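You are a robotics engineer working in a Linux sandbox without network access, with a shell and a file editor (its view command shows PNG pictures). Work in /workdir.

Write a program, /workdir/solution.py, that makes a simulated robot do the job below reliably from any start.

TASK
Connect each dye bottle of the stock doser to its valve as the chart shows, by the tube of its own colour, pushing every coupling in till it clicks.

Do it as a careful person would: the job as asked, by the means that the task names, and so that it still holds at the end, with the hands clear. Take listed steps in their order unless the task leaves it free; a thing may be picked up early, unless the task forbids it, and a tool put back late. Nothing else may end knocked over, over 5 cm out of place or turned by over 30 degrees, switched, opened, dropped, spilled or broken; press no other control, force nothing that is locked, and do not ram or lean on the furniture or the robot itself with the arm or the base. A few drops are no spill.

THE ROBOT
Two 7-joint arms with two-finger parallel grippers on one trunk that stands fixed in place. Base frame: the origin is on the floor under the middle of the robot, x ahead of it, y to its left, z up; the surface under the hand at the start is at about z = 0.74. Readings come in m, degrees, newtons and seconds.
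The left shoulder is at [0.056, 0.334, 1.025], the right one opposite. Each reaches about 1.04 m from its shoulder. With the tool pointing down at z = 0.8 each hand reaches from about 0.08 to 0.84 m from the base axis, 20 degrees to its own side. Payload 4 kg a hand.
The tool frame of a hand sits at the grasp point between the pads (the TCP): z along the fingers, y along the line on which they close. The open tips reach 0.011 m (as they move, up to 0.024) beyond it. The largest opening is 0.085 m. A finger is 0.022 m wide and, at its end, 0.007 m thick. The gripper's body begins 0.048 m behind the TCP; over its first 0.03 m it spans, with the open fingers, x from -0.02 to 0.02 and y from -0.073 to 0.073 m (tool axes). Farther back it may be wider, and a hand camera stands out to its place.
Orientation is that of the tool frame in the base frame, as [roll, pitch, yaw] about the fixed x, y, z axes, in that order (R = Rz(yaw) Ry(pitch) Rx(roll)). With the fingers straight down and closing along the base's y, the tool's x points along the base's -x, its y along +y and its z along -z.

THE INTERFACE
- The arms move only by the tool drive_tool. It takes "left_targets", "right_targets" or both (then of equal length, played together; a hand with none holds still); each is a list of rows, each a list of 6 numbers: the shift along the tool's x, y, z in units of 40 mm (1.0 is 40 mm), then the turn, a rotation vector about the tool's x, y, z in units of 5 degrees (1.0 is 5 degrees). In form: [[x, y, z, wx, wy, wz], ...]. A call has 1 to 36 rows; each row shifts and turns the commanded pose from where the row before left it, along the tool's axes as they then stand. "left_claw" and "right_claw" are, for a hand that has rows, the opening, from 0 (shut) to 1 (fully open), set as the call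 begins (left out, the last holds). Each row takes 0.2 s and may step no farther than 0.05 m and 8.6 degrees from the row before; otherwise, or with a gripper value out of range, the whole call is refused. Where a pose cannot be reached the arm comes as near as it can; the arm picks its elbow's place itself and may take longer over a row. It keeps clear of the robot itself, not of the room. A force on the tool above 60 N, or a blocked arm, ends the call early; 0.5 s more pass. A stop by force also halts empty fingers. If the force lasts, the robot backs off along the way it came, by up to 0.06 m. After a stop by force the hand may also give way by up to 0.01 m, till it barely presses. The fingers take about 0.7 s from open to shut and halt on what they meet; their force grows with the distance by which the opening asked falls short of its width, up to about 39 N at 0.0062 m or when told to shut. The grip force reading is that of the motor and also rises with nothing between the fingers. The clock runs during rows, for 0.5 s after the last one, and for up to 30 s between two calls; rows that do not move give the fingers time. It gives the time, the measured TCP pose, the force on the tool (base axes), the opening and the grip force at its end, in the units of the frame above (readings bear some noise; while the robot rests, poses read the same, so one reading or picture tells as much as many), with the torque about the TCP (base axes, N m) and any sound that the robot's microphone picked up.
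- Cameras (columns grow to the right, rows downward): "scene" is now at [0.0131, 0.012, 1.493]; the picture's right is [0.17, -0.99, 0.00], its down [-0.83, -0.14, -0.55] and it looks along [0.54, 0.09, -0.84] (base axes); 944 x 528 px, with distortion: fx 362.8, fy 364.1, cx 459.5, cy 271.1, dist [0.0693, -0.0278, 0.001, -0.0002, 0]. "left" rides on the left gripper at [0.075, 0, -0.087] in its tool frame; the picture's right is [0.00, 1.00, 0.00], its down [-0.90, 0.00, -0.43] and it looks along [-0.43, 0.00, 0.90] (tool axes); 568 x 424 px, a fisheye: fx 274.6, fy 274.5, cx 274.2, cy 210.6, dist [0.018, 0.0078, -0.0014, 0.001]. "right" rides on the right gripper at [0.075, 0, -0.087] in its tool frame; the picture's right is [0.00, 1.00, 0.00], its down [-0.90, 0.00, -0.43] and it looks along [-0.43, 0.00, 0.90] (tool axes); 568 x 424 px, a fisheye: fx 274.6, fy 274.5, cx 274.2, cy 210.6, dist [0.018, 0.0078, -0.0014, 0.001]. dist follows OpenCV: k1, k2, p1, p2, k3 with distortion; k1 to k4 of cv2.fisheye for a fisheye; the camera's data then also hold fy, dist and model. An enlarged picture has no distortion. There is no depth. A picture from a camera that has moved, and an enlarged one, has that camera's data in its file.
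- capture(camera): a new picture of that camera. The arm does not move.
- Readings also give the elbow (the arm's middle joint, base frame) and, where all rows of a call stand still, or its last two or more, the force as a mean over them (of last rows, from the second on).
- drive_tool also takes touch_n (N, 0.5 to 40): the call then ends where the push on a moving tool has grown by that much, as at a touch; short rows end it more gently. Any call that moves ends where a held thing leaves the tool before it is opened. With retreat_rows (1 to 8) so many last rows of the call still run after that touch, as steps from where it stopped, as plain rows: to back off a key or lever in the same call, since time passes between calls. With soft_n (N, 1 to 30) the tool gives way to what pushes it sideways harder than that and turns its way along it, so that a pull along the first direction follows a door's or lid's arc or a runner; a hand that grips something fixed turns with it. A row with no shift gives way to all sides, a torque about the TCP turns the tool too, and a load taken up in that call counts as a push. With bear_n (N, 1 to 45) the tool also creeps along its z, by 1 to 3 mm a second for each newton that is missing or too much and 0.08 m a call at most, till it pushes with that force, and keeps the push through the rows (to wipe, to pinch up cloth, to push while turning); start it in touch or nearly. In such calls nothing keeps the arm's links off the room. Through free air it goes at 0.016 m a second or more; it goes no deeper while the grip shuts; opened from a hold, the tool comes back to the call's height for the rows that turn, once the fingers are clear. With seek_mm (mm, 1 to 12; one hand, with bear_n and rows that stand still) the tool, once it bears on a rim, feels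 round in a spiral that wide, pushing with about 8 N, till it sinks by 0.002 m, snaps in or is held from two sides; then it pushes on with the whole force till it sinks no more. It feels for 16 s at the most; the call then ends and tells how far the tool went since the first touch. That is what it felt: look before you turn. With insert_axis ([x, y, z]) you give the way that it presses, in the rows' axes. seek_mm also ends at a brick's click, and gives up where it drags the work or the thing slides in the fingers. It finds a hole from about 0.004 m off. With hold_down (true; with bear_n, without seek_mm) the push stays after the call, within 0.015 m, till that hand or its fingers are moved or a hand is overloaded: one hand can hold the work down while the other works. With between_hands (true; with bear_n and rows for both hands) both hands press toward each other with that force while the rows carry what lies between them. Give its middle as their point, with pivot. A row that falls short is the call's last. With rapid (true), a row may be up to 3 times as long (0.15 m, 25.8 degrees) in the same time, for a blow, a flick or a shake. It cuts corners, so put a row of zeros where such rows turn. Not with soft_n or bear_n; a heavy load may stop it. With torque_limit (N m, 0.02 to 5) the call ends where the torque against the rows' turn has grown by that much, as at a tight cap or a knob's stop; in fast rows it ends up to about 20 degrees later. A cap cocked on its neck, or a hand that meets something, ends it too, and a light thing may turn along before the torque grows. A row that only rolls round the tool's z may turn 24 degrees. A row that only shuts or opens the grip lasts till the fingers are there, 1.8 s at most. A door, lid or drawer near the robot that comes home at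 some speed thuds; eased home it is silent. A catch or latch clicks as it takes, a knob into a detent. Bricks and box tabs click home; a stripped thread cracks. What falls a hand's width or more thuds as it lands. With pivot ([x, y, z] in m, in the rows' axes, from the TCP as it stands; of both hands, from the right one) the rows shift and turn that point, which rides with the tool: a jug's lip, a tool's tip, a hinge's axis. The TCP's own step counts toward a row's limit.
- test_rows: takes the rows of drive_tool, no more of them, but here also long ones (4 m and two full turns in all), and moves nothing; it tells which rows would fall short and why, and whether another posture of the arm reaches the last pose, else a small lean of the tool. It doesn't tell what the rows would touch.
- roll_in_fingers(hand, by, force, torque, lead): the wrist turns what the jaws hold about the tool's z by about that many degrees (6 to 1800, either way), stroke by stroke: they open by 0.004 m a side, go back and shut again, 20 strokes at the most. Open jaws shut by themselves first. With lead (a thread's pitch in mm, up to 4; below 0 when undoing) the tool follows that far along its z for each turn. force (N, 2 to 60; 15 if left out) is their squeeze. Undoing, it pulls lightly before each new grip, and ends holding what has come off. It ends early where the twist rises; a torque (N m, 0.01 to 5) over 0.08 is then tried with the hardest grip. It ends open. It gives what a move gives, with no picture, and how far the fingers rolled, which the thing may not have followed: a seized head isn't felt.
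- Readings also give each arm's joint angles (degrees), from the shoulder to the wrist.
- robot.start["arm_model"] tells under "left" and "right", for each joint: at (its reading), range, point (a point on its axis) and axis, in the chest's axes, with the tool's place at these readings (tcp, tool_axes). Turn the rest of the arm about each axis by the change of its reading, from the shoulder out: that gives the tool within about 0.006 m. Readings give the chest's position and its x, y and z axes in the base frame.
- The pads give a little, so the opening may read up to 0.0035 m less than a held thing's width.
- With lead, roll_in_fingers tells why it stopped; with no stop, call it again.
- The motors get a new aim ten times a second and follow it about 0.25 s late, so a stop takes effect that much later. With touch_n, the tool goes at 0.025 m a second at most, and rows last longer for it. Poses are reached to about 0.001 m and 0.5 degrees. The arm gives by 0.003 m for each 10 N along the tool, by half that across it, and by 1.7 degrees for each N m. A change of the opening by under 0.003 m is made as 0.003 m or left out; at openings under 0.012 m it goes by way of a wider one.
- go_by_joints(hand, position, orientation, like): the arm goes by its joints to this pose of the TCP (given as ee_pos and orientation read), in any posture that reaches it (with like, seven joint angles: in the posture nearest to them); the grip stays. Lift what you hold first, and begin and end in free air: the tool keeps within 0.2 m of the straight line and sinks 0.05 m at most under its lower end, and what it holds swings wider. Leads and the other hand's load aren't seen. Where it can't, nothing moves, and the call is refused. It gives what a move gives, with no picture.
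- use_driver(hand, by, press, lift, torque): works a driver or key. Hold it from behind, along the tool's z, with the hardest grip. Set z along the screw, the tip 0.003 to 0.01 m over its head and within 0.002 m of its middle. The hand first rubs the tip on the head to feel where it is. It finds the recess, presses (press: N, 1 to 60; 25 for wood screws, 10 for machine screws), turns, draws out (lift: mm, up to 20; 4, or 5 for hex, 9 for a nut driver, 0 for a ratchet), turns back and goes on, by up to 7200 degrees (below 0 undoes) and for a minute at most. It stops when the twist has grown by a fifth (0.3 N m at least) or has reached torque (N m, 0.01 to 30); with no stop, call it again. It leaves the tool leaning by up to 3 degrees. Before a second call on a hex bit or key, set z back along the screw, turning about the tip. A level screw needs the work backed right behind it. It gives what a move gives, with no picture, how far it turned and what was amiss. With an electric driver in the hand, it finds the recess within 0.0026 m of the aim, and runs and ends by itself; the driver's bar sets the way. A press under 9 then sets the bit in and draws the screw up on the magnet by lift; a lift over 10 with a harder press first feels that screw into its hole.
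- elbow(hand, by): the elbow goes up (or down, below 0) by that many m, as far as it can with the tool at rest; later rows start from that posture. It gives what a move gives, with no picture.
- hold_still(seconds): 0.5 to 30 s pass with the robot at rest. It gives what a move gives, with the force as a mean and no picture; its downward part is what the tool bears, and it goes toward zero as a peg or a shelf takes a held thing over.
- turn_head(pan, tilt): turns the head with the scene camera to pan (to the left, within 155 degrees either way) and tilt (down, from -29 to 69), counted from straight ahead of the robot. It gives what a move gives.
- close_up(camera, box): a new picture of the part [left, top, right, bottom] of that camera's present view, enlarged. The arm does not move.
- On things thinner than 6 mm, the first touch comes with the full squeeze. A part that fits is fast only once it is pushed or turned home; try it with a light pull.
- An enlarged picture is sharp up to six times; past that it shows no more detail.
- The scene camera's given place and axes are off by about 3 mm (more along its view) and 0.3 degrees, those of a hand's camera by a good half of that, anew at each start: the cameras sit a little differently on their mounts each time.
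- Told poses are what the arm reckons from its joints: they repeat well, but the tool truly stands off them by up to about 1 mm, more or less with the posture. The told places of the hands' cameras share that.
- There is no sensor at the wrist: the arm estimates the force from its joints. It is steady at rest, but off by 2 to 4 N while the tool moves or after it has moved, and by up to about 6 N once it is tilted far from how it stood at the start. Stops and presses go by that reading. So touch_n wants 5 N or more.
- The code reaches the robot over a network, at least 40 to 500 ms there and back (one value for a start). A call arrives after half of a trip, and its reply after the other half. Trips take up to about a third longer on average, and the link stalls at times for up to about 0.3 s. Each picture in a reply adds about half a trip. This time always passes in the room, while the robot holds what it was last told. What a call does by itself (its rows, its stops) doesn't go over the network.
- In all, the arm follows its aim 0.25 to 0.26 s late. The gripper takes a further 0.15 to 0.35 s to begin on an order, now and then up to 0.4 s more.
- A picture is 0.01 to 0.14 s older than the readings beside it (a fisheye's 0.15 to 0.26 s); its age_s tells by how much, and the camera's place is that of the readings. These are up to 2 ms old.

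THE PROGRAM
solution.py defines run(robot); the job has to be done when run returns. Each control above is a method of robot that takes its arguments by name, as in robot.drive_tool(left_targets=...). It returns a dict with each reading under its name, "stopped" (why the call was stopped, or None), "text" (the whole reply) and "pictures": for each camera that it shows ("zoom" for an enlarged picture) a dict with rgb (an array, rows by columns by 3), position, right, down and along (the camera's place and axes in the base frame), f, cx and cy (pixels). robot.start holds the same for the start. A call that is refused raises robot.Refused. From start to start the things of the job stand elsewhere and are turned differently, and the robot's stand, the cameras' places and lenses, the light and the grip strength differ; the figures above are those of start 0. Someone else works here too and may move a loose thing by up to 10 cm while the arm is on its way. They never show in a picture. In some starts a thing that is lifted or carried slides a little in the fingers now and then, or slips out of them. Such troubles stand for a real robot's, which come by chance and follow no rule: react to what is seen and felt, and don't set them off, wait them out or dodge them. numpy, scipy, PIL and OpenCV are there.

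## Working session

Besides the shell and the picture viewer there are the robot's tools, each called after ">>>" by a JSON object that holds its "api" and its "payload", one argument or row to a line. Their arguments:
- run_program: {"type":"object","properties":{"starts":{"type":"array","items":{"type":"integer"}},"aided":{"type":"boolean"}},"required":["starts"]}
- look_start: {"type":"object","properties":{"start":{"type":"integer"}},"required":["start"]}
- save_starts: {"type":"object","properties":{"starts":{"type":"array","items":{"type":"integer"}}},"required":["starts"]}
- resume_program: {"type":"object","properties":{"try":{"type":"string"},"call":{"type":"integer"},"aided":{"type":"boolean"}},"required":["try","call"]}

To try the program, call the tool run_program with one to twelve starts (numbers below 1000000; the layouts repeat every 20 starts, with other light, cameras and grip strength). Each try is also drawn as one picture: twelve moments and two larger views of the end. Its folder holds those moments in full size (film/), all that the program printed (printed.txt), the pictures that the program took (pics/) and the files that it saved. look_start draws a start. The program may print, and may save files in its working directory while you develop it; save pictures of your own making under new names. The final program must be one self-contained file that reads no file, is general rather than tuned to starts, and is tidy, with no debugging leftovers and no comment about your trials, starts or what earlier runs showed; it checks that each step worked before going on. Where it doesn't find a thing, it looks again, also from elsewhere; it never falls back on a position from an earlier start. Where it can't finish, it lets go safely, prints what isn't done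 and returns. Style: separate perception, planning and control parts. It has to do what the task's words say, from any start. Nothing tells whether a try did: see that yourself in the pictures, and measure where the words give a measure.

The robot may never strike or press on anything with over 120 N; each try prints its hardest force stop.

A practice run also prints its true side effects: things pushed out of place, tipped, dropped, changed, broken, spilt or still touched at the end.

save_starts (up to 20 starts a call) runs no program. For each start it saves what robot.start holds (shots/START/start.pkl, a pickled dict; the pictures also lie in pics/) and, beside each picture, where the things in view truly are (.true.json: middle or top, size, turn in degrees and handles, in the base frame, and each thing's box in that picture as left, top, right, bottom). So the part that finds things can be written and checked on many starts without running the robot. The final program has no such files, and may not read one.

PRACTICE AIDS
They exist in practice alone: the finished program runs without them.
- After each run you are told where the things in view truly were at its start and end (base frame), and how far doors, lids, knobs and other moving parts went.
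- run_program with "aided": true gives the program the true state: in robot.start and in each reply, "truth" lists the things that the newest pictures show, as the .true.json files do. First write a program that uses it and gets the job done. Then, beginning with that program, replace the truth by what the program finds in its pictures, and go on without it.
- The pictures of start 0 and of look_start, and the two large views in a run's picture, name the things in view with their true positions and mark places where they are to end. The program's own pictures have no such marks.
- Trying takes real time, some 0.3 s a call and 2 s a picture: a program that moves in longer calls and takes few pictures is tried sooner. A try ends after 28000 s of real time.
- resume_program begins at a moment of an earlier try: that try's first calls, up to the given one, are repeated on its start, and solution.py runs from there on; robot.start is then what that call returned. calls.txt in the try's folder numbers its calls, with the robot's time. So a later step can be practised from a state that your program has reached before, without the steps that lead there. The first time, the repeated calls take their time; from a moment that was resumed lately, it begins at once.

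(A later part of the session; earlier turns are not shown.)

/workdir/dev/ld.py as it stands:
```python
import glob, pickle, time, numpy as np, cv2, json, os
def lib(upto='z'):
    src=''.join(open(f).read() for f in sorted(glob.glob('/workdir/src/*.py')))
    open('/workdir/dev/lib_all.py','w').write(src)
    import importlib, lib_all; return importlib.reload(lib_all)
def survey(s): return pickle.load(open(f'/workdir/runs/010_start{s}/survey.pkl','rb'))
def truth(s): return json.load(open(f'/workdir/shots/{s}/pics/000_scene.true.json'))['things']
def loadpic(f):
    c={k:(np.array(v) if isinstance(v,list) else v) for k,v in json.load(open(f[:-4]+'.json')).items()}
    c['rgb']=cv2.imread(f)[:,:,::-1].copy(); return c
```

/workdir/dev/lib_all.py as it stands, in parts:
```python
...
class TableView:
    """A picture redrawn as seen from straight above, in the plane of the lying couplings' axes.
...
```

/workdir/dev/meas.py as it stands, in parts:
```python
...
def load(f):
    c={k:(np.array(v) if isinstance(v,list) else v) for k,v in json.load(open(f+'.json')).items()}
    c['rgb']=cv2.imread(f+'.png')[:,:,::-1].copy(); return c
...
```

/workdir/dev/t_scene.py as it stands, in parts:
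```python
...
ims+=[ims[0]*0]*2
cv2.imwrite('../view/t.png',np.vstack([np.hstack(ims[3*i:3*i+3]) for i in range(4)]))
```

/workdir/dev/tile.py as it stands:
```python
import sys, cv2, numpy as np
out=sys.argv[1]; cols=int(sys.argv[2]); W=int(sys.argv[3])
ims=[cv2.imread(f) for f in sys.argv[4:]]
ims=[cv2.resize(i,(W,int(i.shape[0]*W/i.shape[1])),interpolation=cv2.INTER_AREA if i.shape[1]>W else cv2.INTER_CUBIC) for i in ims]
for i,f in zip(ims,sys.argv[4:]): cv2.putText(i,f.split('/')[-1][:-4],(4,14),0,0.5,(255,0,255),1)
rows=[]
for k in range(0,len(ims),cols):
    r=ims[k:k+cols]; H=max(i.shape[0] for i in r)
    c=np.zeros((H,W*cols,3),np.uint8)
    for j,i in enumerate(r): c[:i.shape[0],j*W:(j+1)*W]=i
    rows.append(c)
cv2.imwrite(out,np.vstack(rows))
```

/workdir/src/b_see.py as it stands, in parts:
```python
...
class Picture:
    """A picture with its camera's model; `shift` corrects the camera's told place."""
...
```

View /workdir/view/t.png

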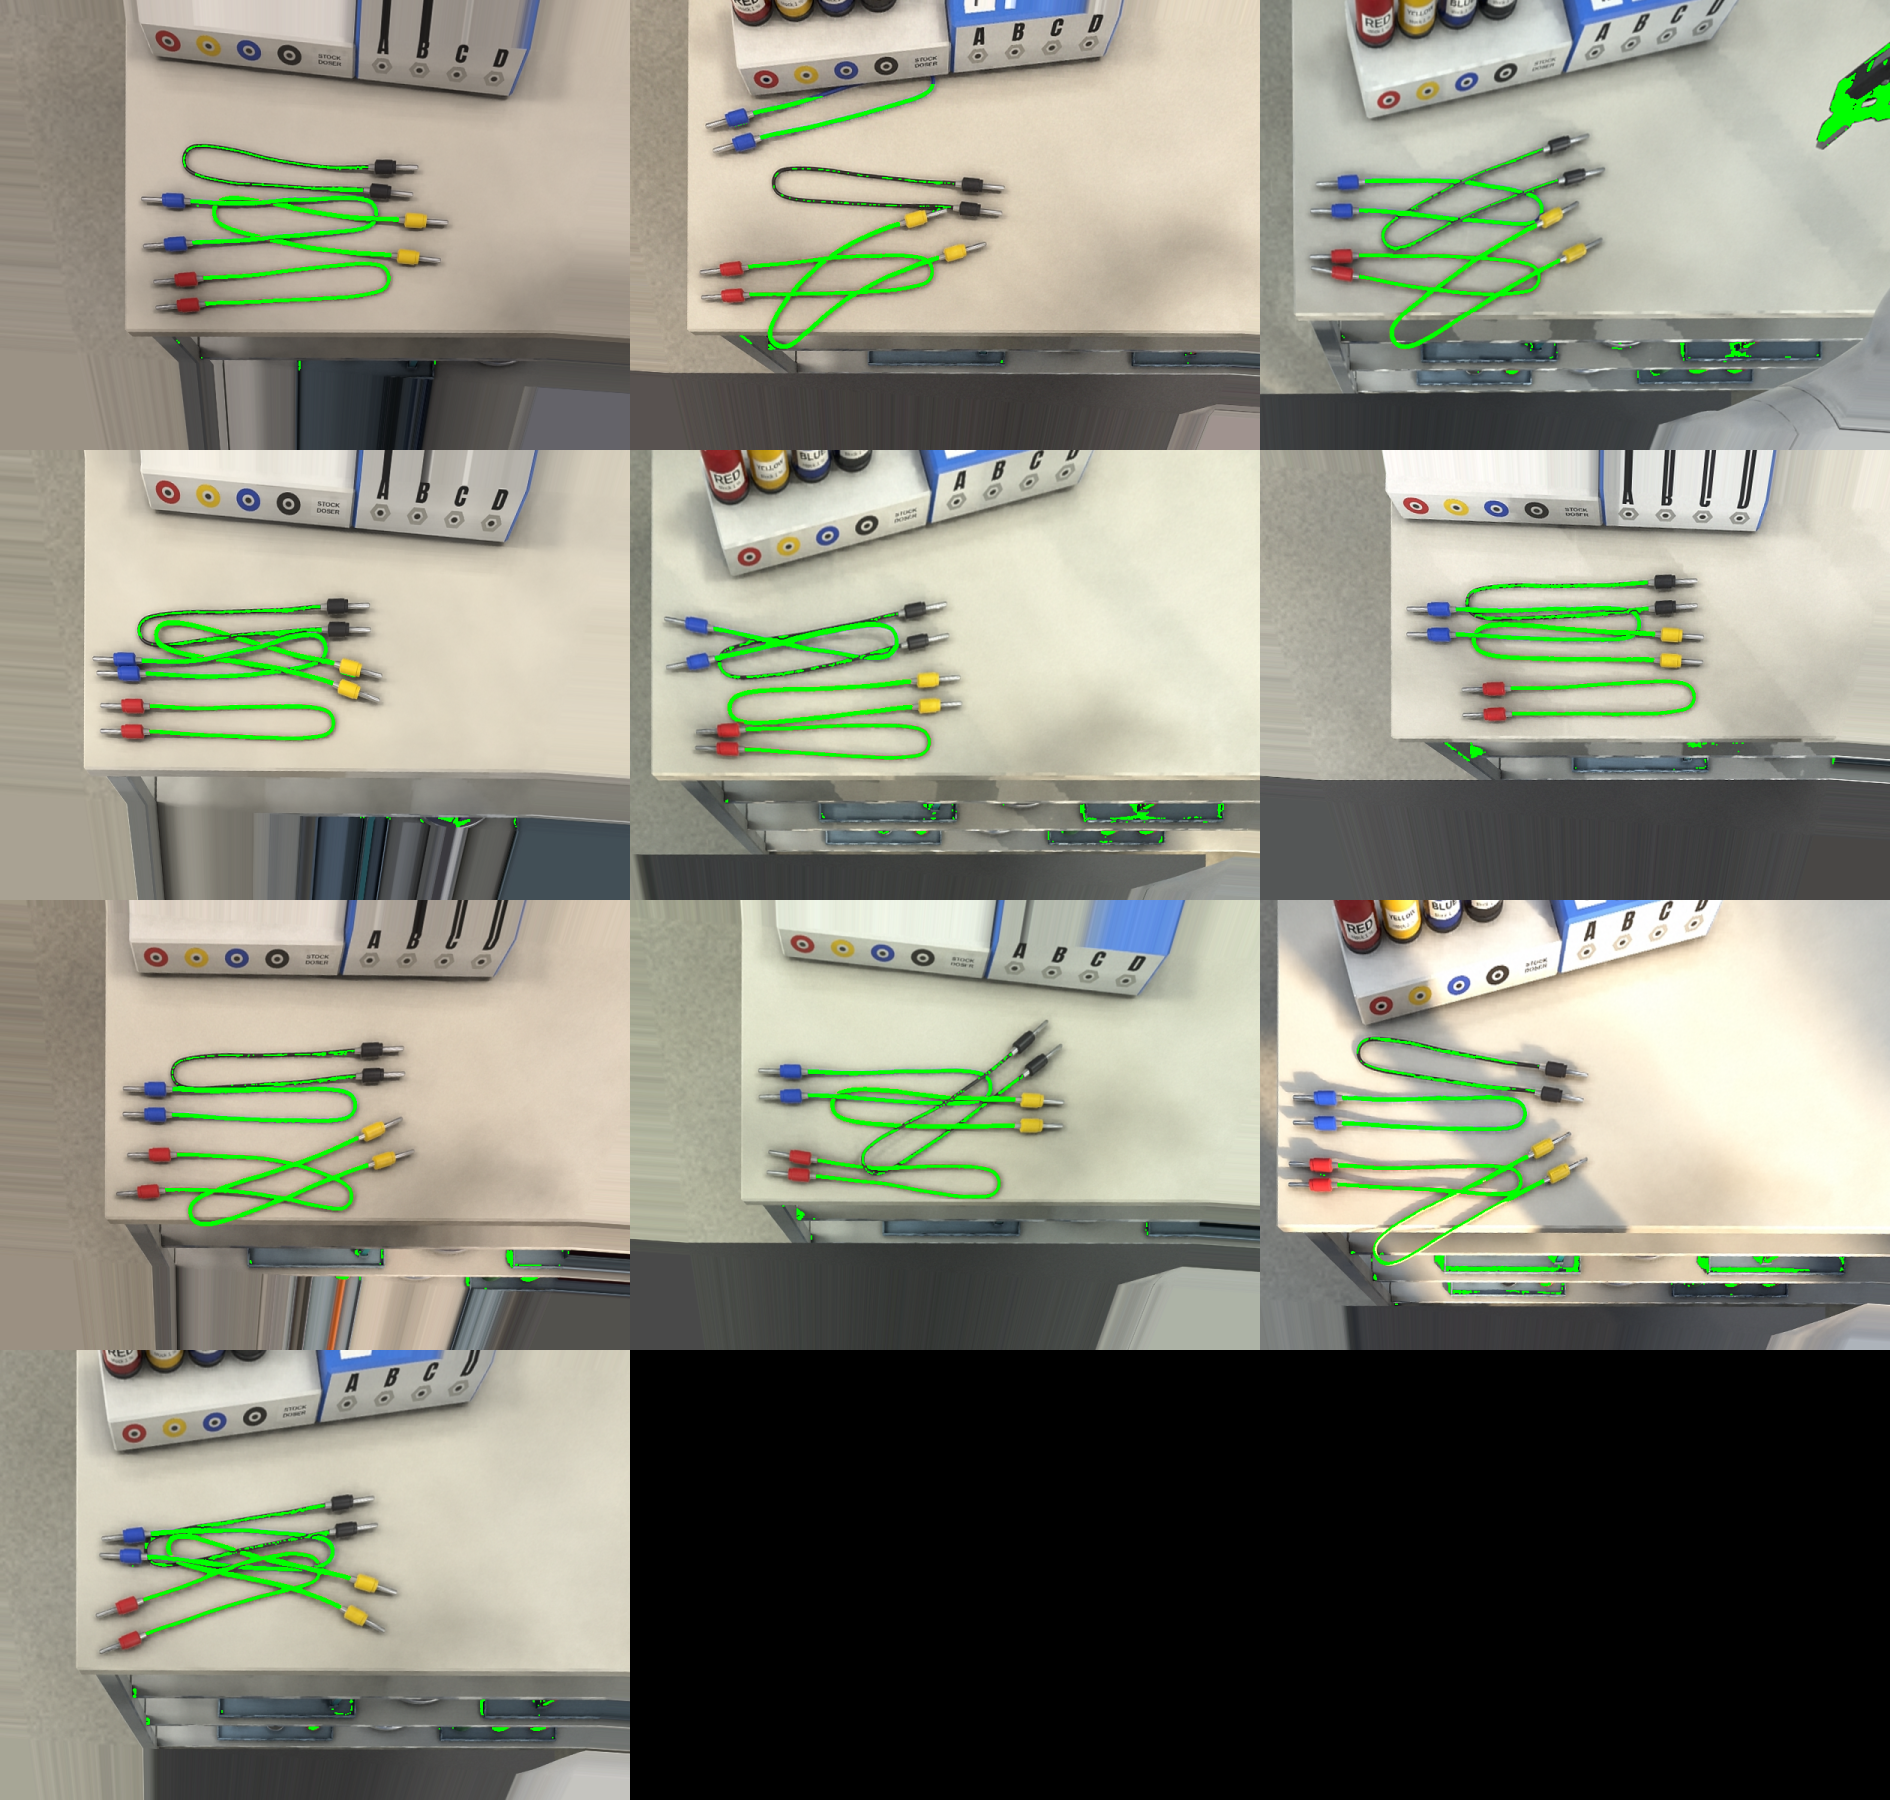

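>>> {"api": "run_program", "payload": {
  "starts": [0,3,5,7],
  "aided": true
}}

```text
start 0: the program ran to its end; ended at 378 s after 209 calls; force stops 0; side effects: none; picture: runs/011_start0/film.png
truly, at the start (base frame, m): red dosing tube middle [0.332, 0.046, 0.743]; red coupling middle [0.301, 0.202, 0.748], turned 80.0 degrees; red coupling middle [0.335, 0.205, 0.748], turned 77.0 degrees; yellow dosing tube middle [0.409, 0.043, 0.744]; yellow coupling middle [0.414, -0.119, 0.748], turned 45.0 degrees; yellow coupling middle [0.365, -0.109, 0.748], turned -22.0 degrees; blue dosing tube middle [0.418, 0.063, 0.746]; blue coupling middle [0.382, 0.219, 0.748], turned -25.0 degrees; blue coupling middle [0.44, 0.222, 0.748], turned -29.0 degrees; black dosing tube middle [0.483, 0.082, 0.743]; black coupling middle [0.485, -0.078, 0.748], turned -17.0 degrees; black coupling middle [0.451, -0.072, 0.748], turned -136.0 degrees; stock doser middle [0.666, -0.004, 0.812], turned -96.0 degrees
truly, at the end (base frame, m): red dosing tube middle [0.343, 0.032, 0.743]; red coupling middle [0.286, 0.189, 0.749], turned 96.0 degrees; red coupling middle [0.343, 0.184, 0.748], turned -173.0 degrees; yellow dosing tube middle [0.528, 0.032, 0.765]; yellow coupling middle [0.624, 0.161, 0.773], turned 81.0 degrees; yellow coupling middle [0.594, -0.06, 0.773], turned 98.0 degrees; blue dosing tube middle [0.558, -0.038, 0.77]; blue coupling middle [0.619, 0.109, 0.773], turned -96.0 degrees; blue coupling middle [0.58, -0.203, 0.773], turned -98.0 degrees; black dosing tube middle [0.503, -0.023, 0.758]; black coupling middle [0.601, 0.059, 0.773], turned 30.0 degrees; black coupling middle [0.592, -0.108, 0.773], turned -88.0 degrees
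Trying again: the coupling did not click.
Trying again: the coupling did not click.
Trying again: the coupling did not click.
Stopped: the left hand did not reach its goal.
Not done: the red tube at its bottle, the red tube at its valve, the yellow tube at its bottle, the yellow tube at its valve, the blue tube at its bottle, the black tube at its bottle.

start 3: the program ran to its end; ended at 208 s after 121 calls; force stops 0; side effects: none; picture: runs/011_start3/film.png
truly, at the start (base frame, m): red dosing tube middle [0.433, 0.063, 0.743]; red coupling middle [0.416, 0.221, 0.748], turned 67.0 degrees; red coupling middle [0.45, 0.221, 0.748], turned 60.0 degrees; yellow dosing tube middle [0.525, 0.064, 0.745]; yellow coupling middle [0.5, -0.09, 0.748], turned 163.0 degrees; yellow coupling middle [0.47, -0.088, 0.748], turned 130.0 degrees; blue dosing tube middle [0.513, 0.072, 0.745]; blue coupling middle [0.493, 0.226, 0.748], turned 2.0 degrees; blue coupling middle [0.512, 0.231, 0.748], turned -7.0 degrees; black dosing tube middle [0.562, 0.085, 0.744]; black coupling middle [0.585, -0.072, 0.748], turned -107.0 degrees; black coupling middle [0.554, -0.074, 0.748], turned 126.0 degrees; stock doser middle [0.753, -0.055, 0.812], turned -95.0 degrees
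truly, at the end (base frame, m): red dosing tube middle [0.604, -0.022, 0.771]; red coupling middle [0.708, 0.159, 0.773], turned 84.0 degrees; red coupling middle [0.676, -0.21, 0.773], turned 84.0 degrees; yellow dosing tube middle [0.55, 0.083, 0.744]; yellow coupling middle [0.506, -0.089, 0.749], turned 166.0 degrees; yellow coupling middle [0.548, -0.018, 0.759], turned -129.0 degrees; blue dosing tube middle [0.515, 0.075, 0.745]; blue coupling middle [0.493, 0.229, 0.749], turned 2.0 degrees; blue coupling middle [0.509, 0.236, 0.748], turned -27.0 degrees; black dosing tube middle [0.574, -0.03, 0.748]; black coupling middle [0.627, -0.178, 0.748], turned -165.0 degrees; black coupling middle [0.649, -0.166, 0.748], turned -153.0 degrees; stock doser middle [0.754, -0.055, 0.812], turned -95.0 degrees
Trying again: the pin missed its socket.
Trying again: the coupling did not click.
Trying again: the black coupling is not where it was seen.
Trying again: the right hand did not reach its goal.
REFUSED drive_tool row 1 steps farther than a row can; nothing moved
Stopped: row 1 steps farther than a row can; nothing moved.
Not done: the red tube at its bottle, the yellow tube at its bottle, the yellow tube at its valve, the blue tube at its bottle, the blue tube at its valve, the black tube at its bottle, the black tube at its valve.

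start 5: the program ran to its end; ended at 28 s after 14 calls; force stops 0; side effects: none; picture: runs/011_start5/film.png
truly, at the start (base frame, m): red dosing tube middle [0.272, 0.039, 0.743]; red coupling middle [0.249, 0.196, 0.748], turned 79.0 degrees; red coupling middle [0.283, 0.198, 0.748], turned 73.0 degrees; yellow dosing tube middle [0.346, 0.097, 0.743]; yellow coupling middle [0.355, -0.061, 0.748], turned 109.0 degrees; yellow coupling middle [0.321, -0.06, 0.748], turned -100.0 degrees; blue dosing tube middle [0.373, 0.113, 0.743]; blue coupling middle [0.356, 0.271, 0.748], turned -122.0 degrees; blue coupling middle [0.39, 0.271, 0.748], turned 65.0 degrees; black dosing tube middle [0.404, 0.105, 0.743]; black coupling middle [0.427, -0.052, 0.748], turned -56.0 degrees; black coupling middle [0.393, -0.053, 0.748], turned 26.0 degrees; stock doser middle [0.564, 0.069, 0.812], turned -92.0 degrees
truly, at the end (base frame, m): red dosing tube middle [0.272, 0.039, 0.743]; red coupling middle [0.249, 0.196, 0.748], turned 79.0 degrees; red coupling middle [0.283, 0.198, 0.748], turned 73.0 degrees; yellow dosing tube middle [0.346, 0.097, 0.743]; yellow coupling middle [0.355, -0.061, 0.748], turned 109.0 degrees; yellow coupling middle [0.321, -0.06, 0.748], turned -100.0 degrees; blue dosing tube middle [0.373, 0.113, 0.743]; blue coupling middle [0.356, 0.271, 0.748], turned -122.0 degrees; blue coupling middle [0.39, 0.271, 0.748], turned 65.0 degrees; black dosing tube middle [0.404, 0.105, 0.743]; black coupling middle [0.427, -0.052, 0.748], turned -56.0 degrees; black coupling middle [0.393, -0.053, 0.748], turned 26.0 degrees; stock doser middle [0.564, 0.069, 0.812], turned -92.0 degrees
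Stopped: the right hand did not reach its goal.
Not done: the red tube at its bottle, the red tube at its valve, the yellow tube at its bottle, the yellow tube at its valve, the blue tube at its bottle, the blue tube at its valve, the black tube at its bottle, the black tube at its valve.

start 7: the program ran to its end; ended at 307 s after 171 calls; force stops 0; side effects: none; picture: runs/011_start7/film.png
truly, at the start (base frame, m): red dosing tube middle [0.251, -0.048, 0.745]; red coupling middle [0.253, 0.11, 0.748], turned 10.0 degrees; red coupling middle [0.277, 0.108, 0.748], turned -39.0 degrees; yellow dosing tube middle [0.341, -0.062, 0.745]; yellow coupling middle [0.351, -0.22, 0.748], turned 62.0 degrees; yellow coupling middle [0.319, -0.219, 0.748], turned 61.0 degrees; blue dosing tube middle [0.373, -0.036, 0.744]; blue coupling middle [0.357, 0.121, 0.748], turned -127.0 degrees; blue coupling middle [0.39, 0.122, 0.748], turned 111.0 degrees; black dosing tube middle [0.328, -0.088, 0.748]; black coupling middle [0.436, -0.206, 0.748], turned 44.0 degrees; black coupling middle [0.406, -0.224, 0.748], turned 37.0 degrees; stock doser middle [0.578, -0.123, 0.812], turned -96.0 degrees
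truly, at the end (base frame, m): red dosing tube middle [0.408, -0.08, 0.76]; red coupling middle [0.539, 0.093, 0.773], turned 82.0 degrees; red coupling middle [0.498, -0.275, 0.773], turned 89.0 degrees; yellow dosing tube middle [0.452, -0.021, 0.759]; yellow coupling middle [0.533, 0.041, 0.773], turned 88.0 degrees; yellow coupling middle [0.475, -0.205, 0.749], turned -174.0 degrees; blue dosing tube middle [0.424, -0.15, 0.756]; blue coupling middle [0.528, -0.01, 0.773], turned -96.0 degrees; blue coupling middle [0.488, -0.323, 0.773], turned 79.0 degrees; black dosing tube middle [0.449, -0.152, 0.762]; black coupling middle [0.44, -0.18, 0.749], turned 170.0 degrees; black coupling middle [0.485, -0.319, 0.749], turned 8.0 degrees
Trying again: the coupling did not click.
Trying again: the pin missed its socket.
Not done: the yellow tube at its valve, the blue tube at its valve, the black tube at its bottle, the black tube at its valve.
```

```bash
cd /workdir && cut -c1-330 runs/011_start0/notes.txt | sed 's/np.float64//g'; cat runs/011_start5/calls.txt | cut -c1-200 | tail -5; python - <<'EOF'
import pickle
s,L=pickle.load(open('/workdir/runs/011_start5/log.pkl','rb'))
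for n,k,r in L[-4:]: print(n,r.get('right_ee_pos'),r.get('right_orientation'),r.get('right_joint angles'),r.get('right_elbow'),r['text'][-200:])
print(s['arm_model'])
EOF
```

```text
10 21.6 s drive_tool
11 25.1 s drive_tool
12 25.4 s close_up
13 27.2 s drive_tool
14 28.3 s drive_toolcut: runs/011_start0/notes.txt: No such file or directory
Traceback (most recent call last):
  File "<stdin>", line 2, in <module>
FileNotFoundError: [Errno 2] No such file or directory: '/workdir/runs/011_start5/log.pkl'
```

View /workdir/runs/011_start0/film.png

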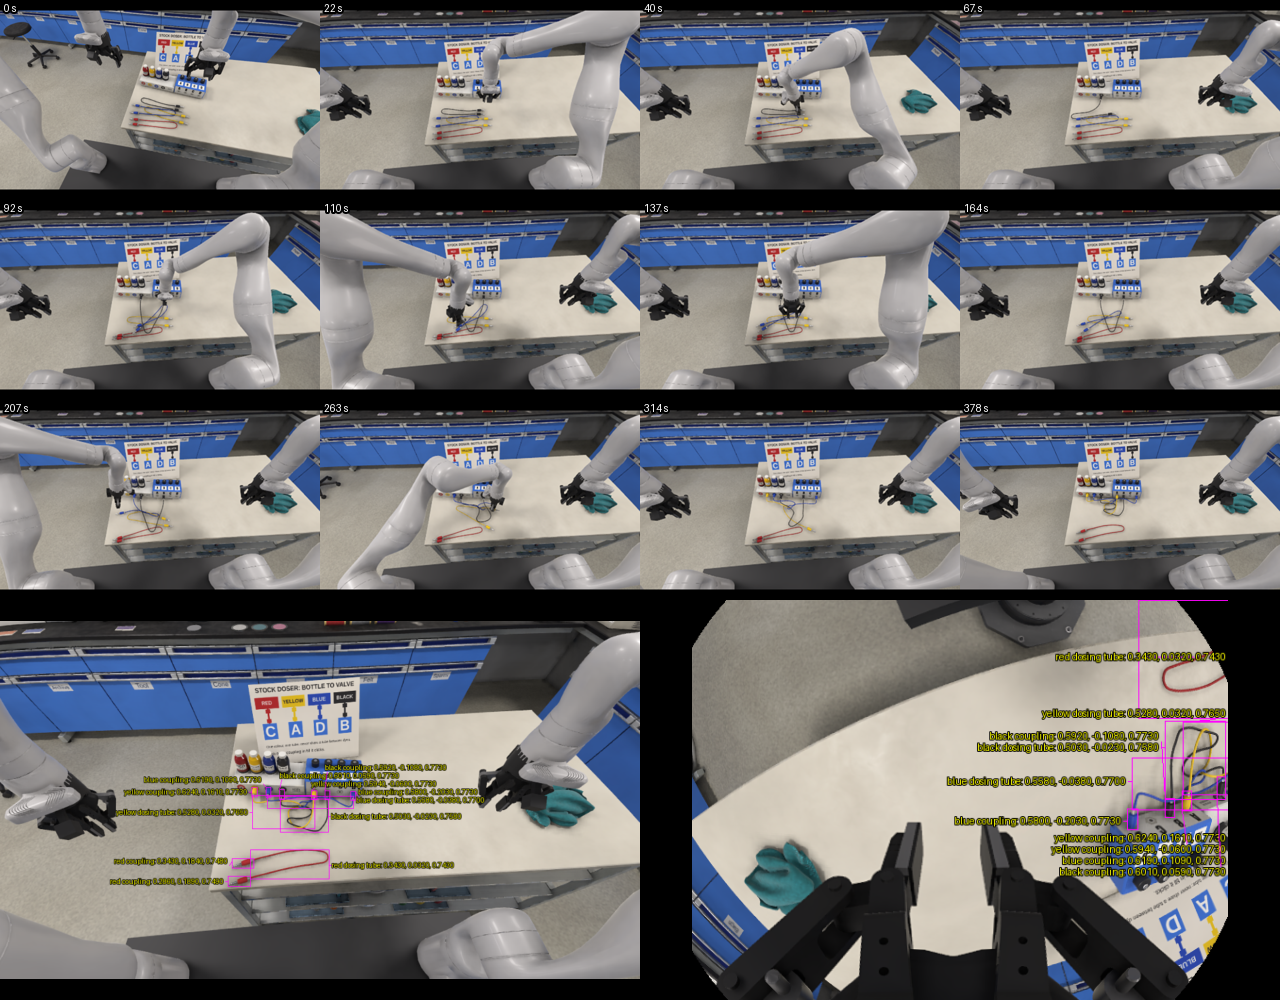

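```bash
cd /workdir && ls -la runs/011_start0 runs/011_start5 runs/010_start0; cat runs/011_start5/printed.txt; tail -30 runs/011_start5/solution.py; ls
```

```text
runs/010_start0:
total 8284
drwxr-xr-x  4 agent agent    4096 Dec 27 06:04 .
drwxr-xr-x 27 agent agent    4096 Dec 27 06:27 ..
-rw-r--r--  1 agent agent     198 Jan  1  1970 calls.txt
drwxr-xr-x  2 agent agent    4096 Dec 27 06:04 film
-rw-r--r--  1 agent agent 1052809 Jan  1  1970 film.png
drwxr-xr-x  2 agent agent    4096 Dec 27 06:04 pics
-rw-r--r--  1 agent agent      41 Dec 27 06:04 printed.txt
-rw-r--r--  1 agent agent    4613 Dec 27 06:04 solution.py
-rw-r--r--  1 agent agent 7391873 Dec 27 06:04 survey.pkl

runs/011_start0:
total 1584
drwxr-xr-x  4 agent agent    4096 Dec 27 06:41 .
drwxr-xr-x 27 agent agent    4096 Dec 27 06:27 ..
-rw-r--r--  1 agent agent    4531 Jan  1  1970 calls.txt
drwxr-xr-x  2 agent agent    4096 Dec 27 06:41 film
-rw-r--r--  1 agent agent 1527884 Jan  1  1970 film.png
drwxr-xr-x  2 agent agent    4096 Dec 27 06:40 pics
-rw-r--r--  1 agent agent     358 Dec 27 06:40 printed.txt
-rw-r--r--  1 agent agent   59567 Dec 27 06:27 solution.py

runs/011_start5:
total 1460
drwxr-xr-x  4 agent agent    4096 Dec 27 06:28 .
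drwxr-xr-x 27 agent agent    4096 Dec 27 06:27 ..
-rw-r--r--  1 agent agent     268 Jan  1  1970 calls.txt
drwxr-xr-x  2 agent agent    4096 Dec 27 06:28 film
-rw-r--r--  1 agent agent 1405808 Jan  1  1970 film.png
drwxr-xr-x  2 agent agent    4096 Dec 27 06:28 pics
-rw-r--r--  1 agent agent     290 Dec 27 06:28 printed.txt
-rw-r--r--  1 agent agent   59567 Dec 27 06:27 solution.py
Stopped: the right hand did not reach its goal.
Not done: the red tube at its bottle, the red tube at its valve, the yellow tube at its bottle, the yellow tube at its valve, the blue tube at its bottle, the blue tube at its valve, the black tube at its bottle, the black tube at its valve.
    setattr(cls, name, g)
def _err(c):
    T = [t['centre'] for t in _P.truth if t['name'] == c.colour + ' coupling']
    if not T: return ''
    t = min(T, key=lambda t: level_distance(t, c.at(0.0115))); al, sd = c.local(t)
    return f'err(along {1e3*(0.0115-al):.1f} aside {-1e3*sd:.1f} z {t[2]})'
def _hand(self, a, r):
    h = a[0]; R = self.arms.reading
    return f'{_fmt(self.arms.pose(h))} w{R[h+"_width"]} g{R[h+"_grip_force"]} F{R[h+"_contact_force"]} t{R["time_s"]}'
for _n, _a in dict(
        find_doser=lambda s, a, r: f'{s.doser} {s.links}',
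        measure_doser=lambda s, a, r: f'{s.doser} {s.eyes.offsets} ' + str([(t["centre"], t["yaw"]) for t in _P.truth if t["name"] == "stock doser"]),
        survey=lambda s, a, r: f'plugged {sorted(s.scene.plugged)} ' + ' '.join(_fmt(c) + f'L{len(s.scene.traces[c])}' for c in s.scene.loose) if s.scene else '',
        look_down=lambda s, a, r: _err(r[0]) if r else '', choose_hand=None, pick=_hand, carry=_hand, lay_down=_hand, plug_in=_hand, push_home=_hand).items():
    if hasattr(Job, _n): _trace(Job, _n, _a)
for _n in getattr(Job, '__dict__', {}).copy():
    if _n in ('enter', 'aim', 'check_hold', 'pull_tube', 'drag', 'let_go', 'recover', 'reseat'): _trace(Job, _n, _hand)
_run = run
def run(robot):
    global _P
    _P = _Proxy(robot); t = _time.process_time()
    try:
        _run(_P)
    except Exception:
        _tb.print_exc(); print('CRASH')
    finally:
        _note(f'cpu {_time.process_time()-t:.0f}')
        if not getattr(robot, 'replay', False):
            _pk.dump(({k: v for k, v in robot.start.items() if k != 'pictures'}, _LOG), open('log.pkl', 'wb'))
            open('notes.txt', 'w').write('\n'.join(_NOTES) + '\n')
__pycache__
dev
pics
runs
shots
solution.py
src
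start0
view
```

```bash
cd /workdir && sed -i "s/if not getattr(robot, 'replay', False):/if type(robot).__name__ != 'Replay':/" dev/debug_tail.py && cat > dev/sheet.py <<'EOF'
# usage: sheet.py RUN KIND [COLS WIDTH] ; KIND: survey | hover | hand | all
import sys, glob, json, subprocess
run,kind=sys.argv[1:3]; cols,w=(sys.argv[3:5]+['3','620'])[:2] if len(sys.argv)>3 else ('3','620')
fs=[]
for f in sorted(glob.glob(f'/workdir/runs/{run}/pics/*.png')):
    c=json.load(open(f[:-4]+'.json')); z=c['position'][2]
    k='survey' if z>1.3 and 'zoom' in f else 'full' if z>1.3 else 'hand' if 'zoom' in f else 'hover'
    if '000_' not in f and kind in (k,'all'): fs.append(f)
if len(sys.argv)>5: fs=eval('fs['+sys.argv[5]+']')
subprocess.run(['python','/workdir/dev/tile.py','/workdir/view/t.png',cols,w]+fs)
EOF
python dev/sheet.py 011_start0 survey
```

```text
(no output)
```

View /workdir/view/t.png

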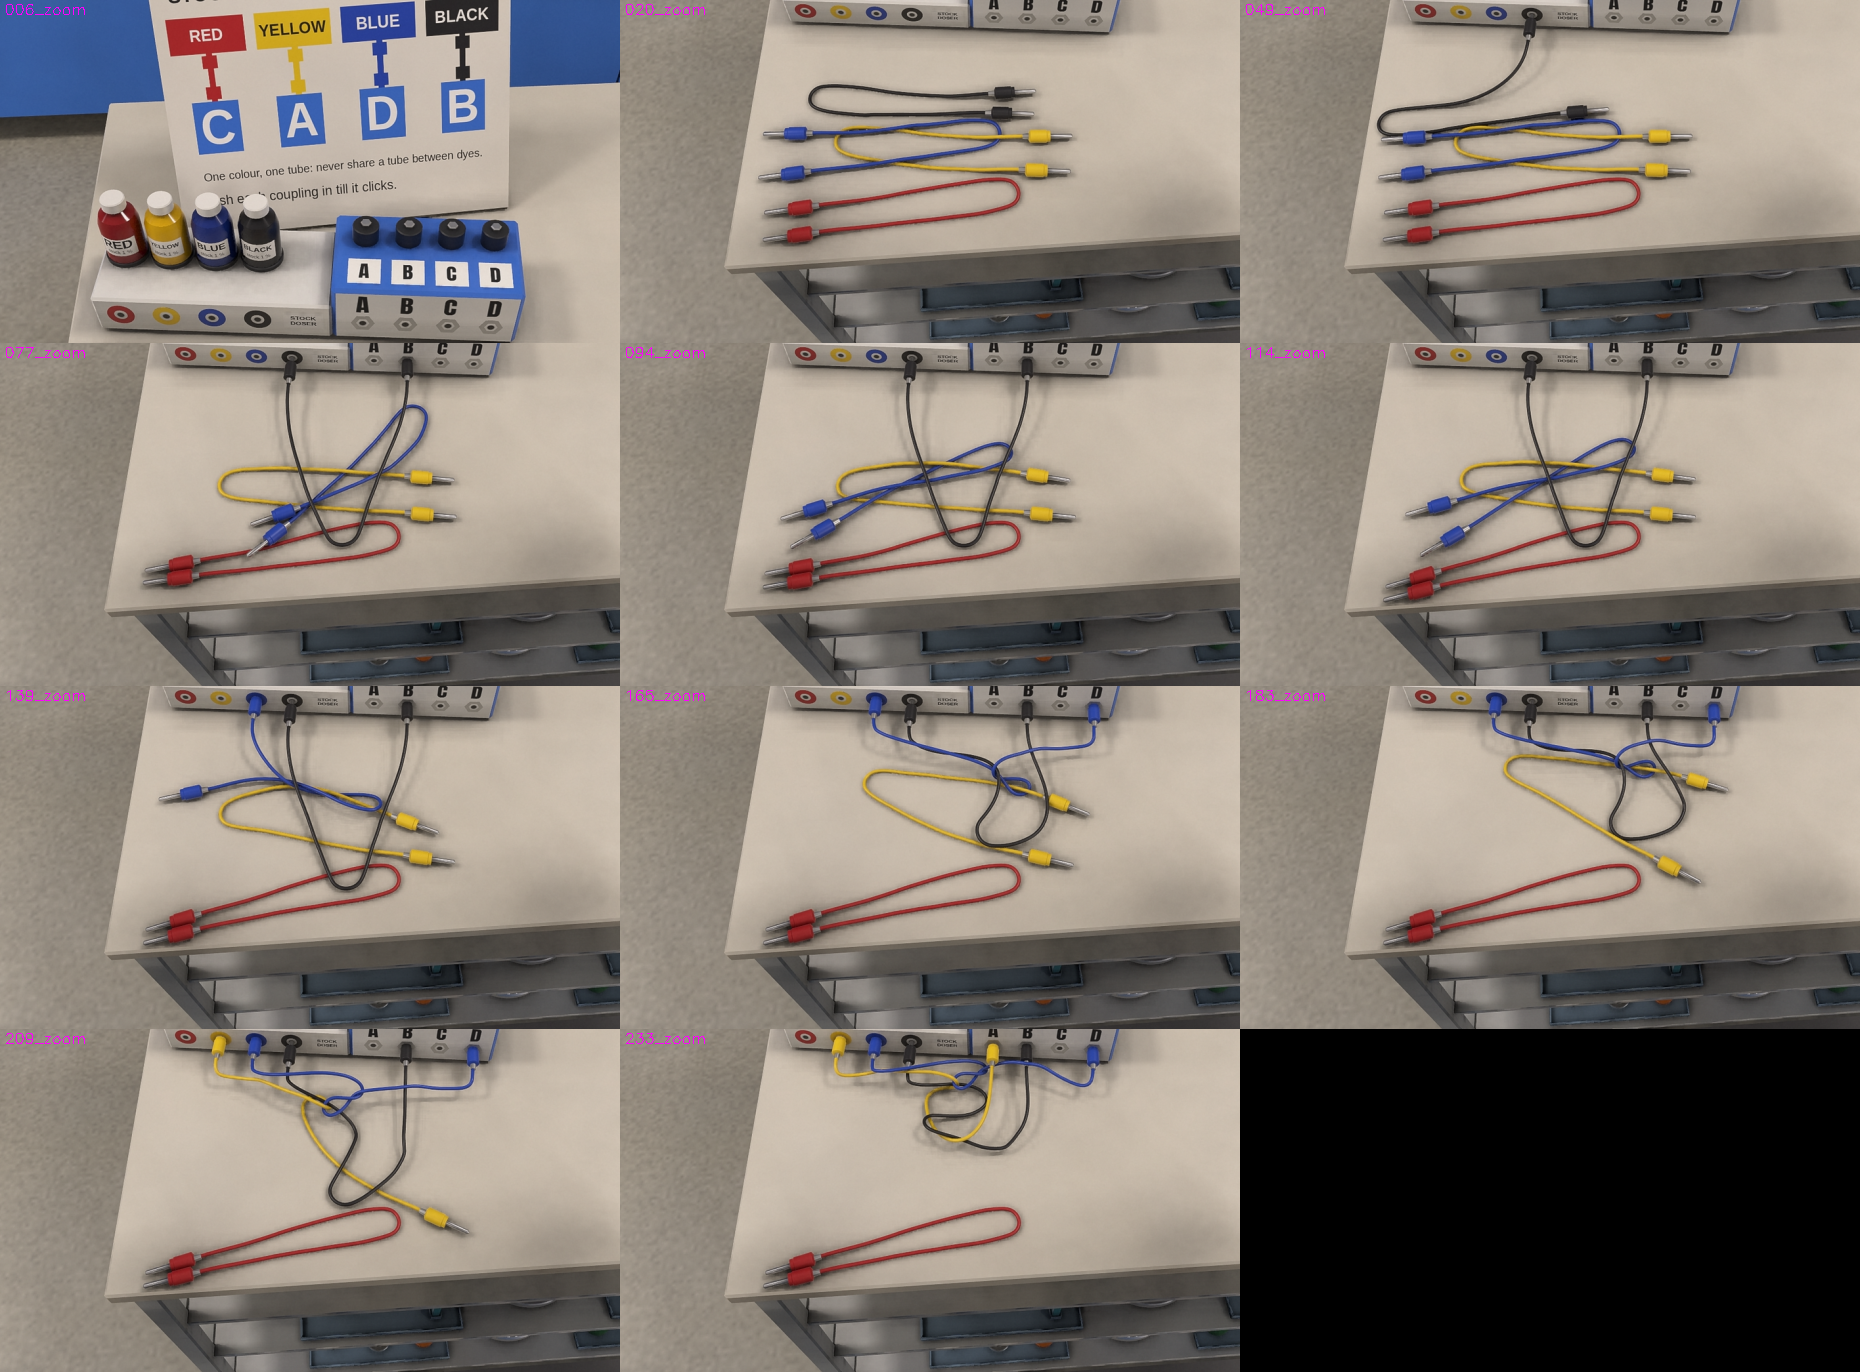

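```bash
cd /workdir && python -c "import mujoco" 2>&1 | tail -1; python dev/sheet.py 011_start7 survey 3 620 1: && cp view/t.png view/a.png && python dev/sheet.py 011_start0 hand 6 310
```

```text
(no output)
```

View /workdir/view/a.png

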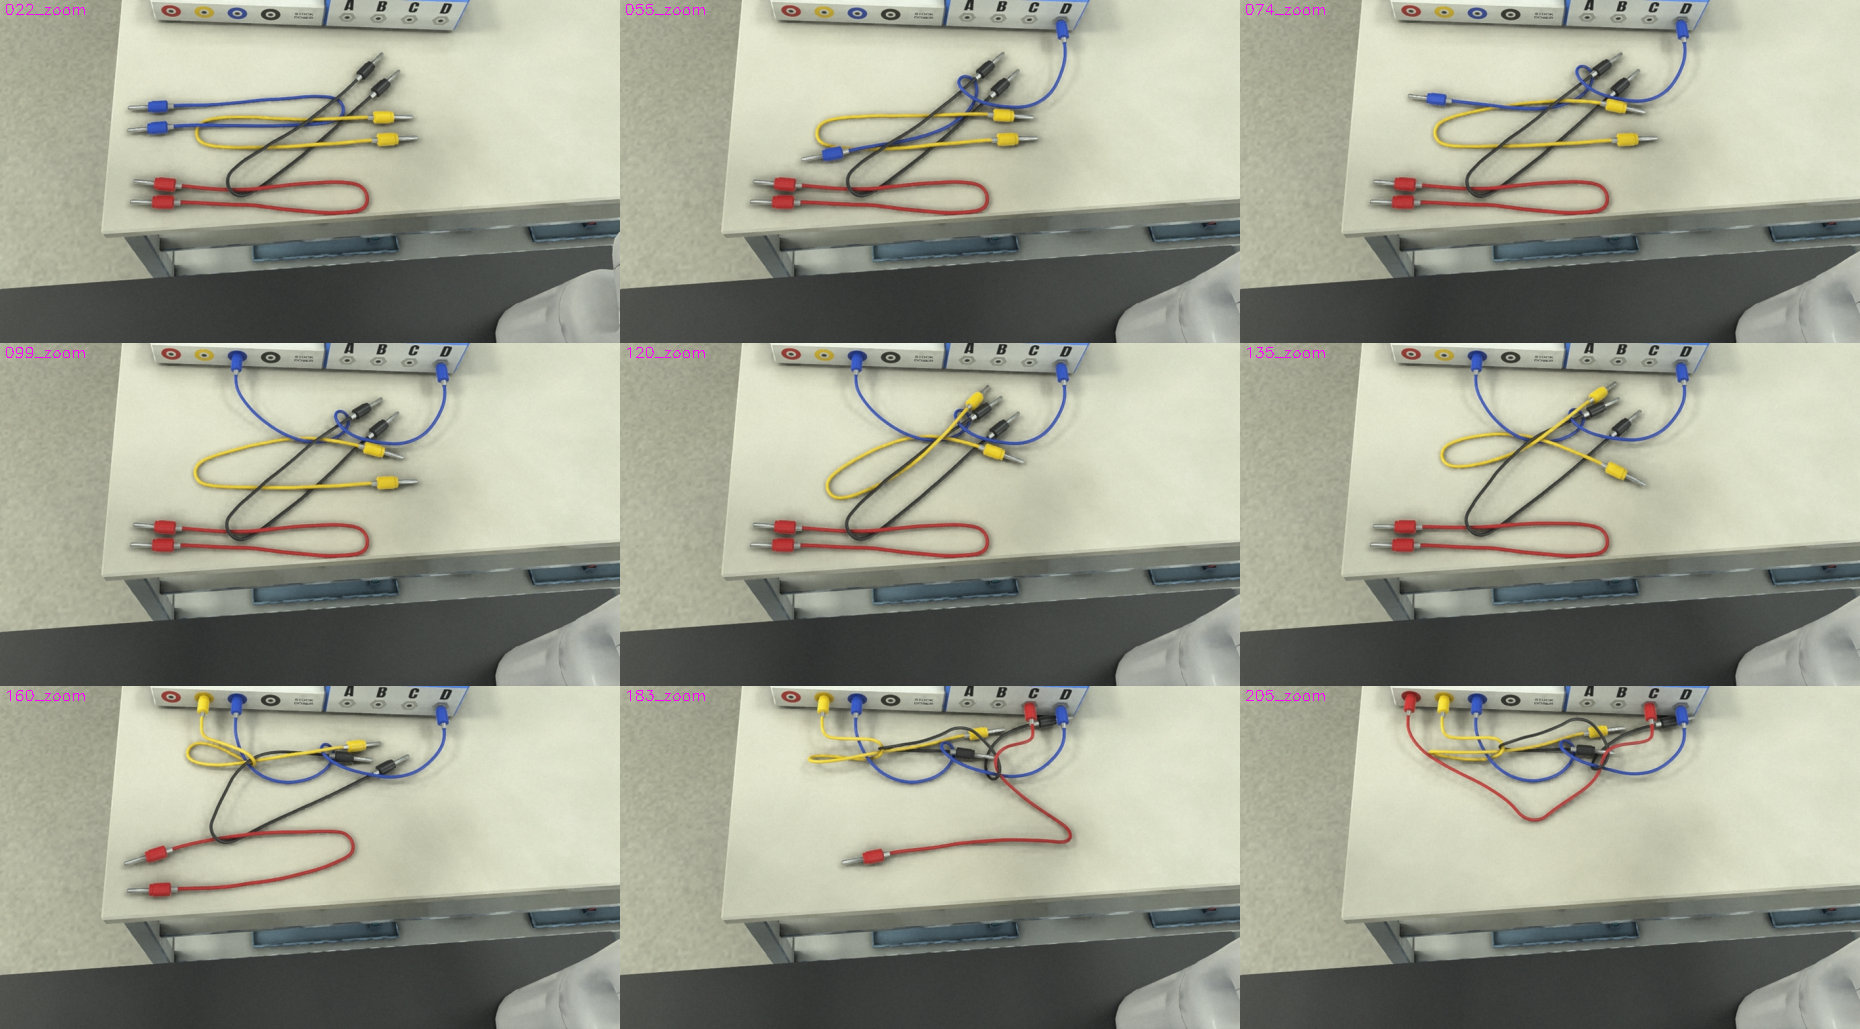

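View /workdir/view/t.png

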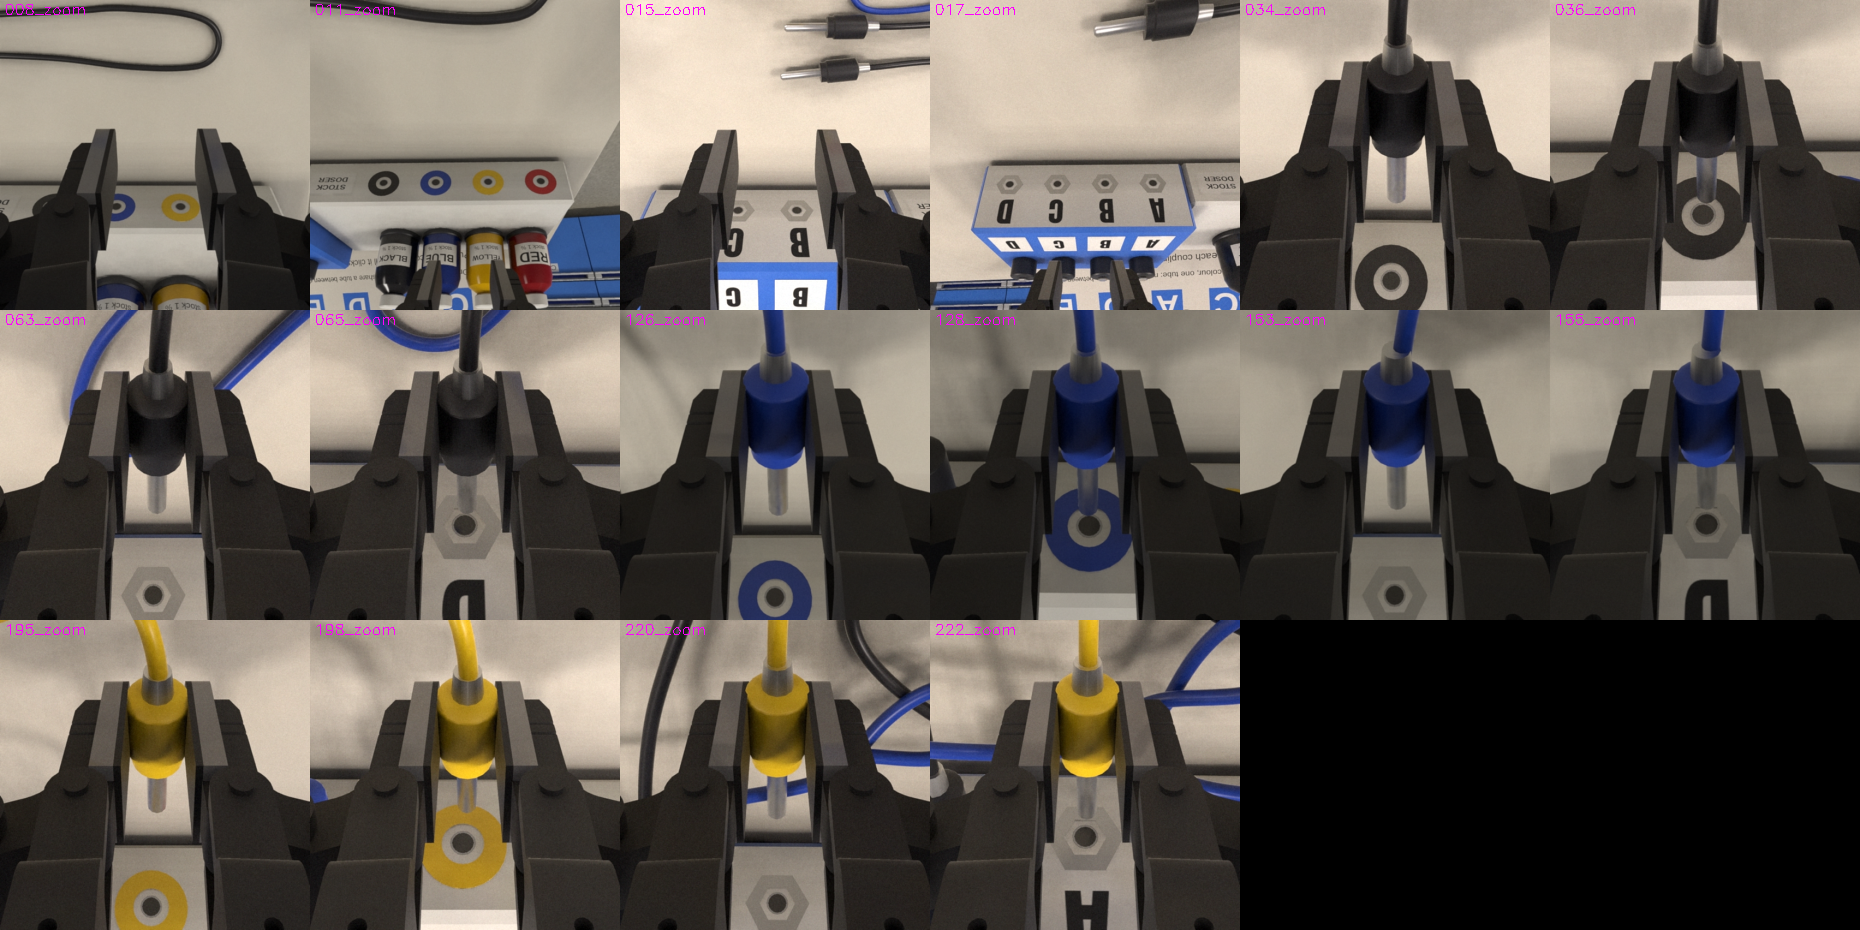

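```bash
cd /workdir/dev && cat > t_cross.py <<'EOF'
from ld import *; L=lib(); ims=[]
for s in (0,1,2,3,4,5,7,9):
    o=survey(s)
    T=np.mean([x['centre'] for x in truth(s) if 'coupling' in x['name']],0)
    V=L.TableView(L.Picture(o['table']),T,np.array([0.11,0.19]),0.0004,[])
    im=np.uint8(np.clip(V.rgb[::-1,::-1,::-1],0,255)).copy(); cv2.putText(im,str(s),(5,30),0,1,(255,0,255),2); ims.append(im[:548,:948])
cv2.imwrite('../view/t.png',np.vstack([np.hstack(ims[2*i:2*i+2]) for i in range(4)]))
EOF
python t_cross.py
```

```text
(no output)
```

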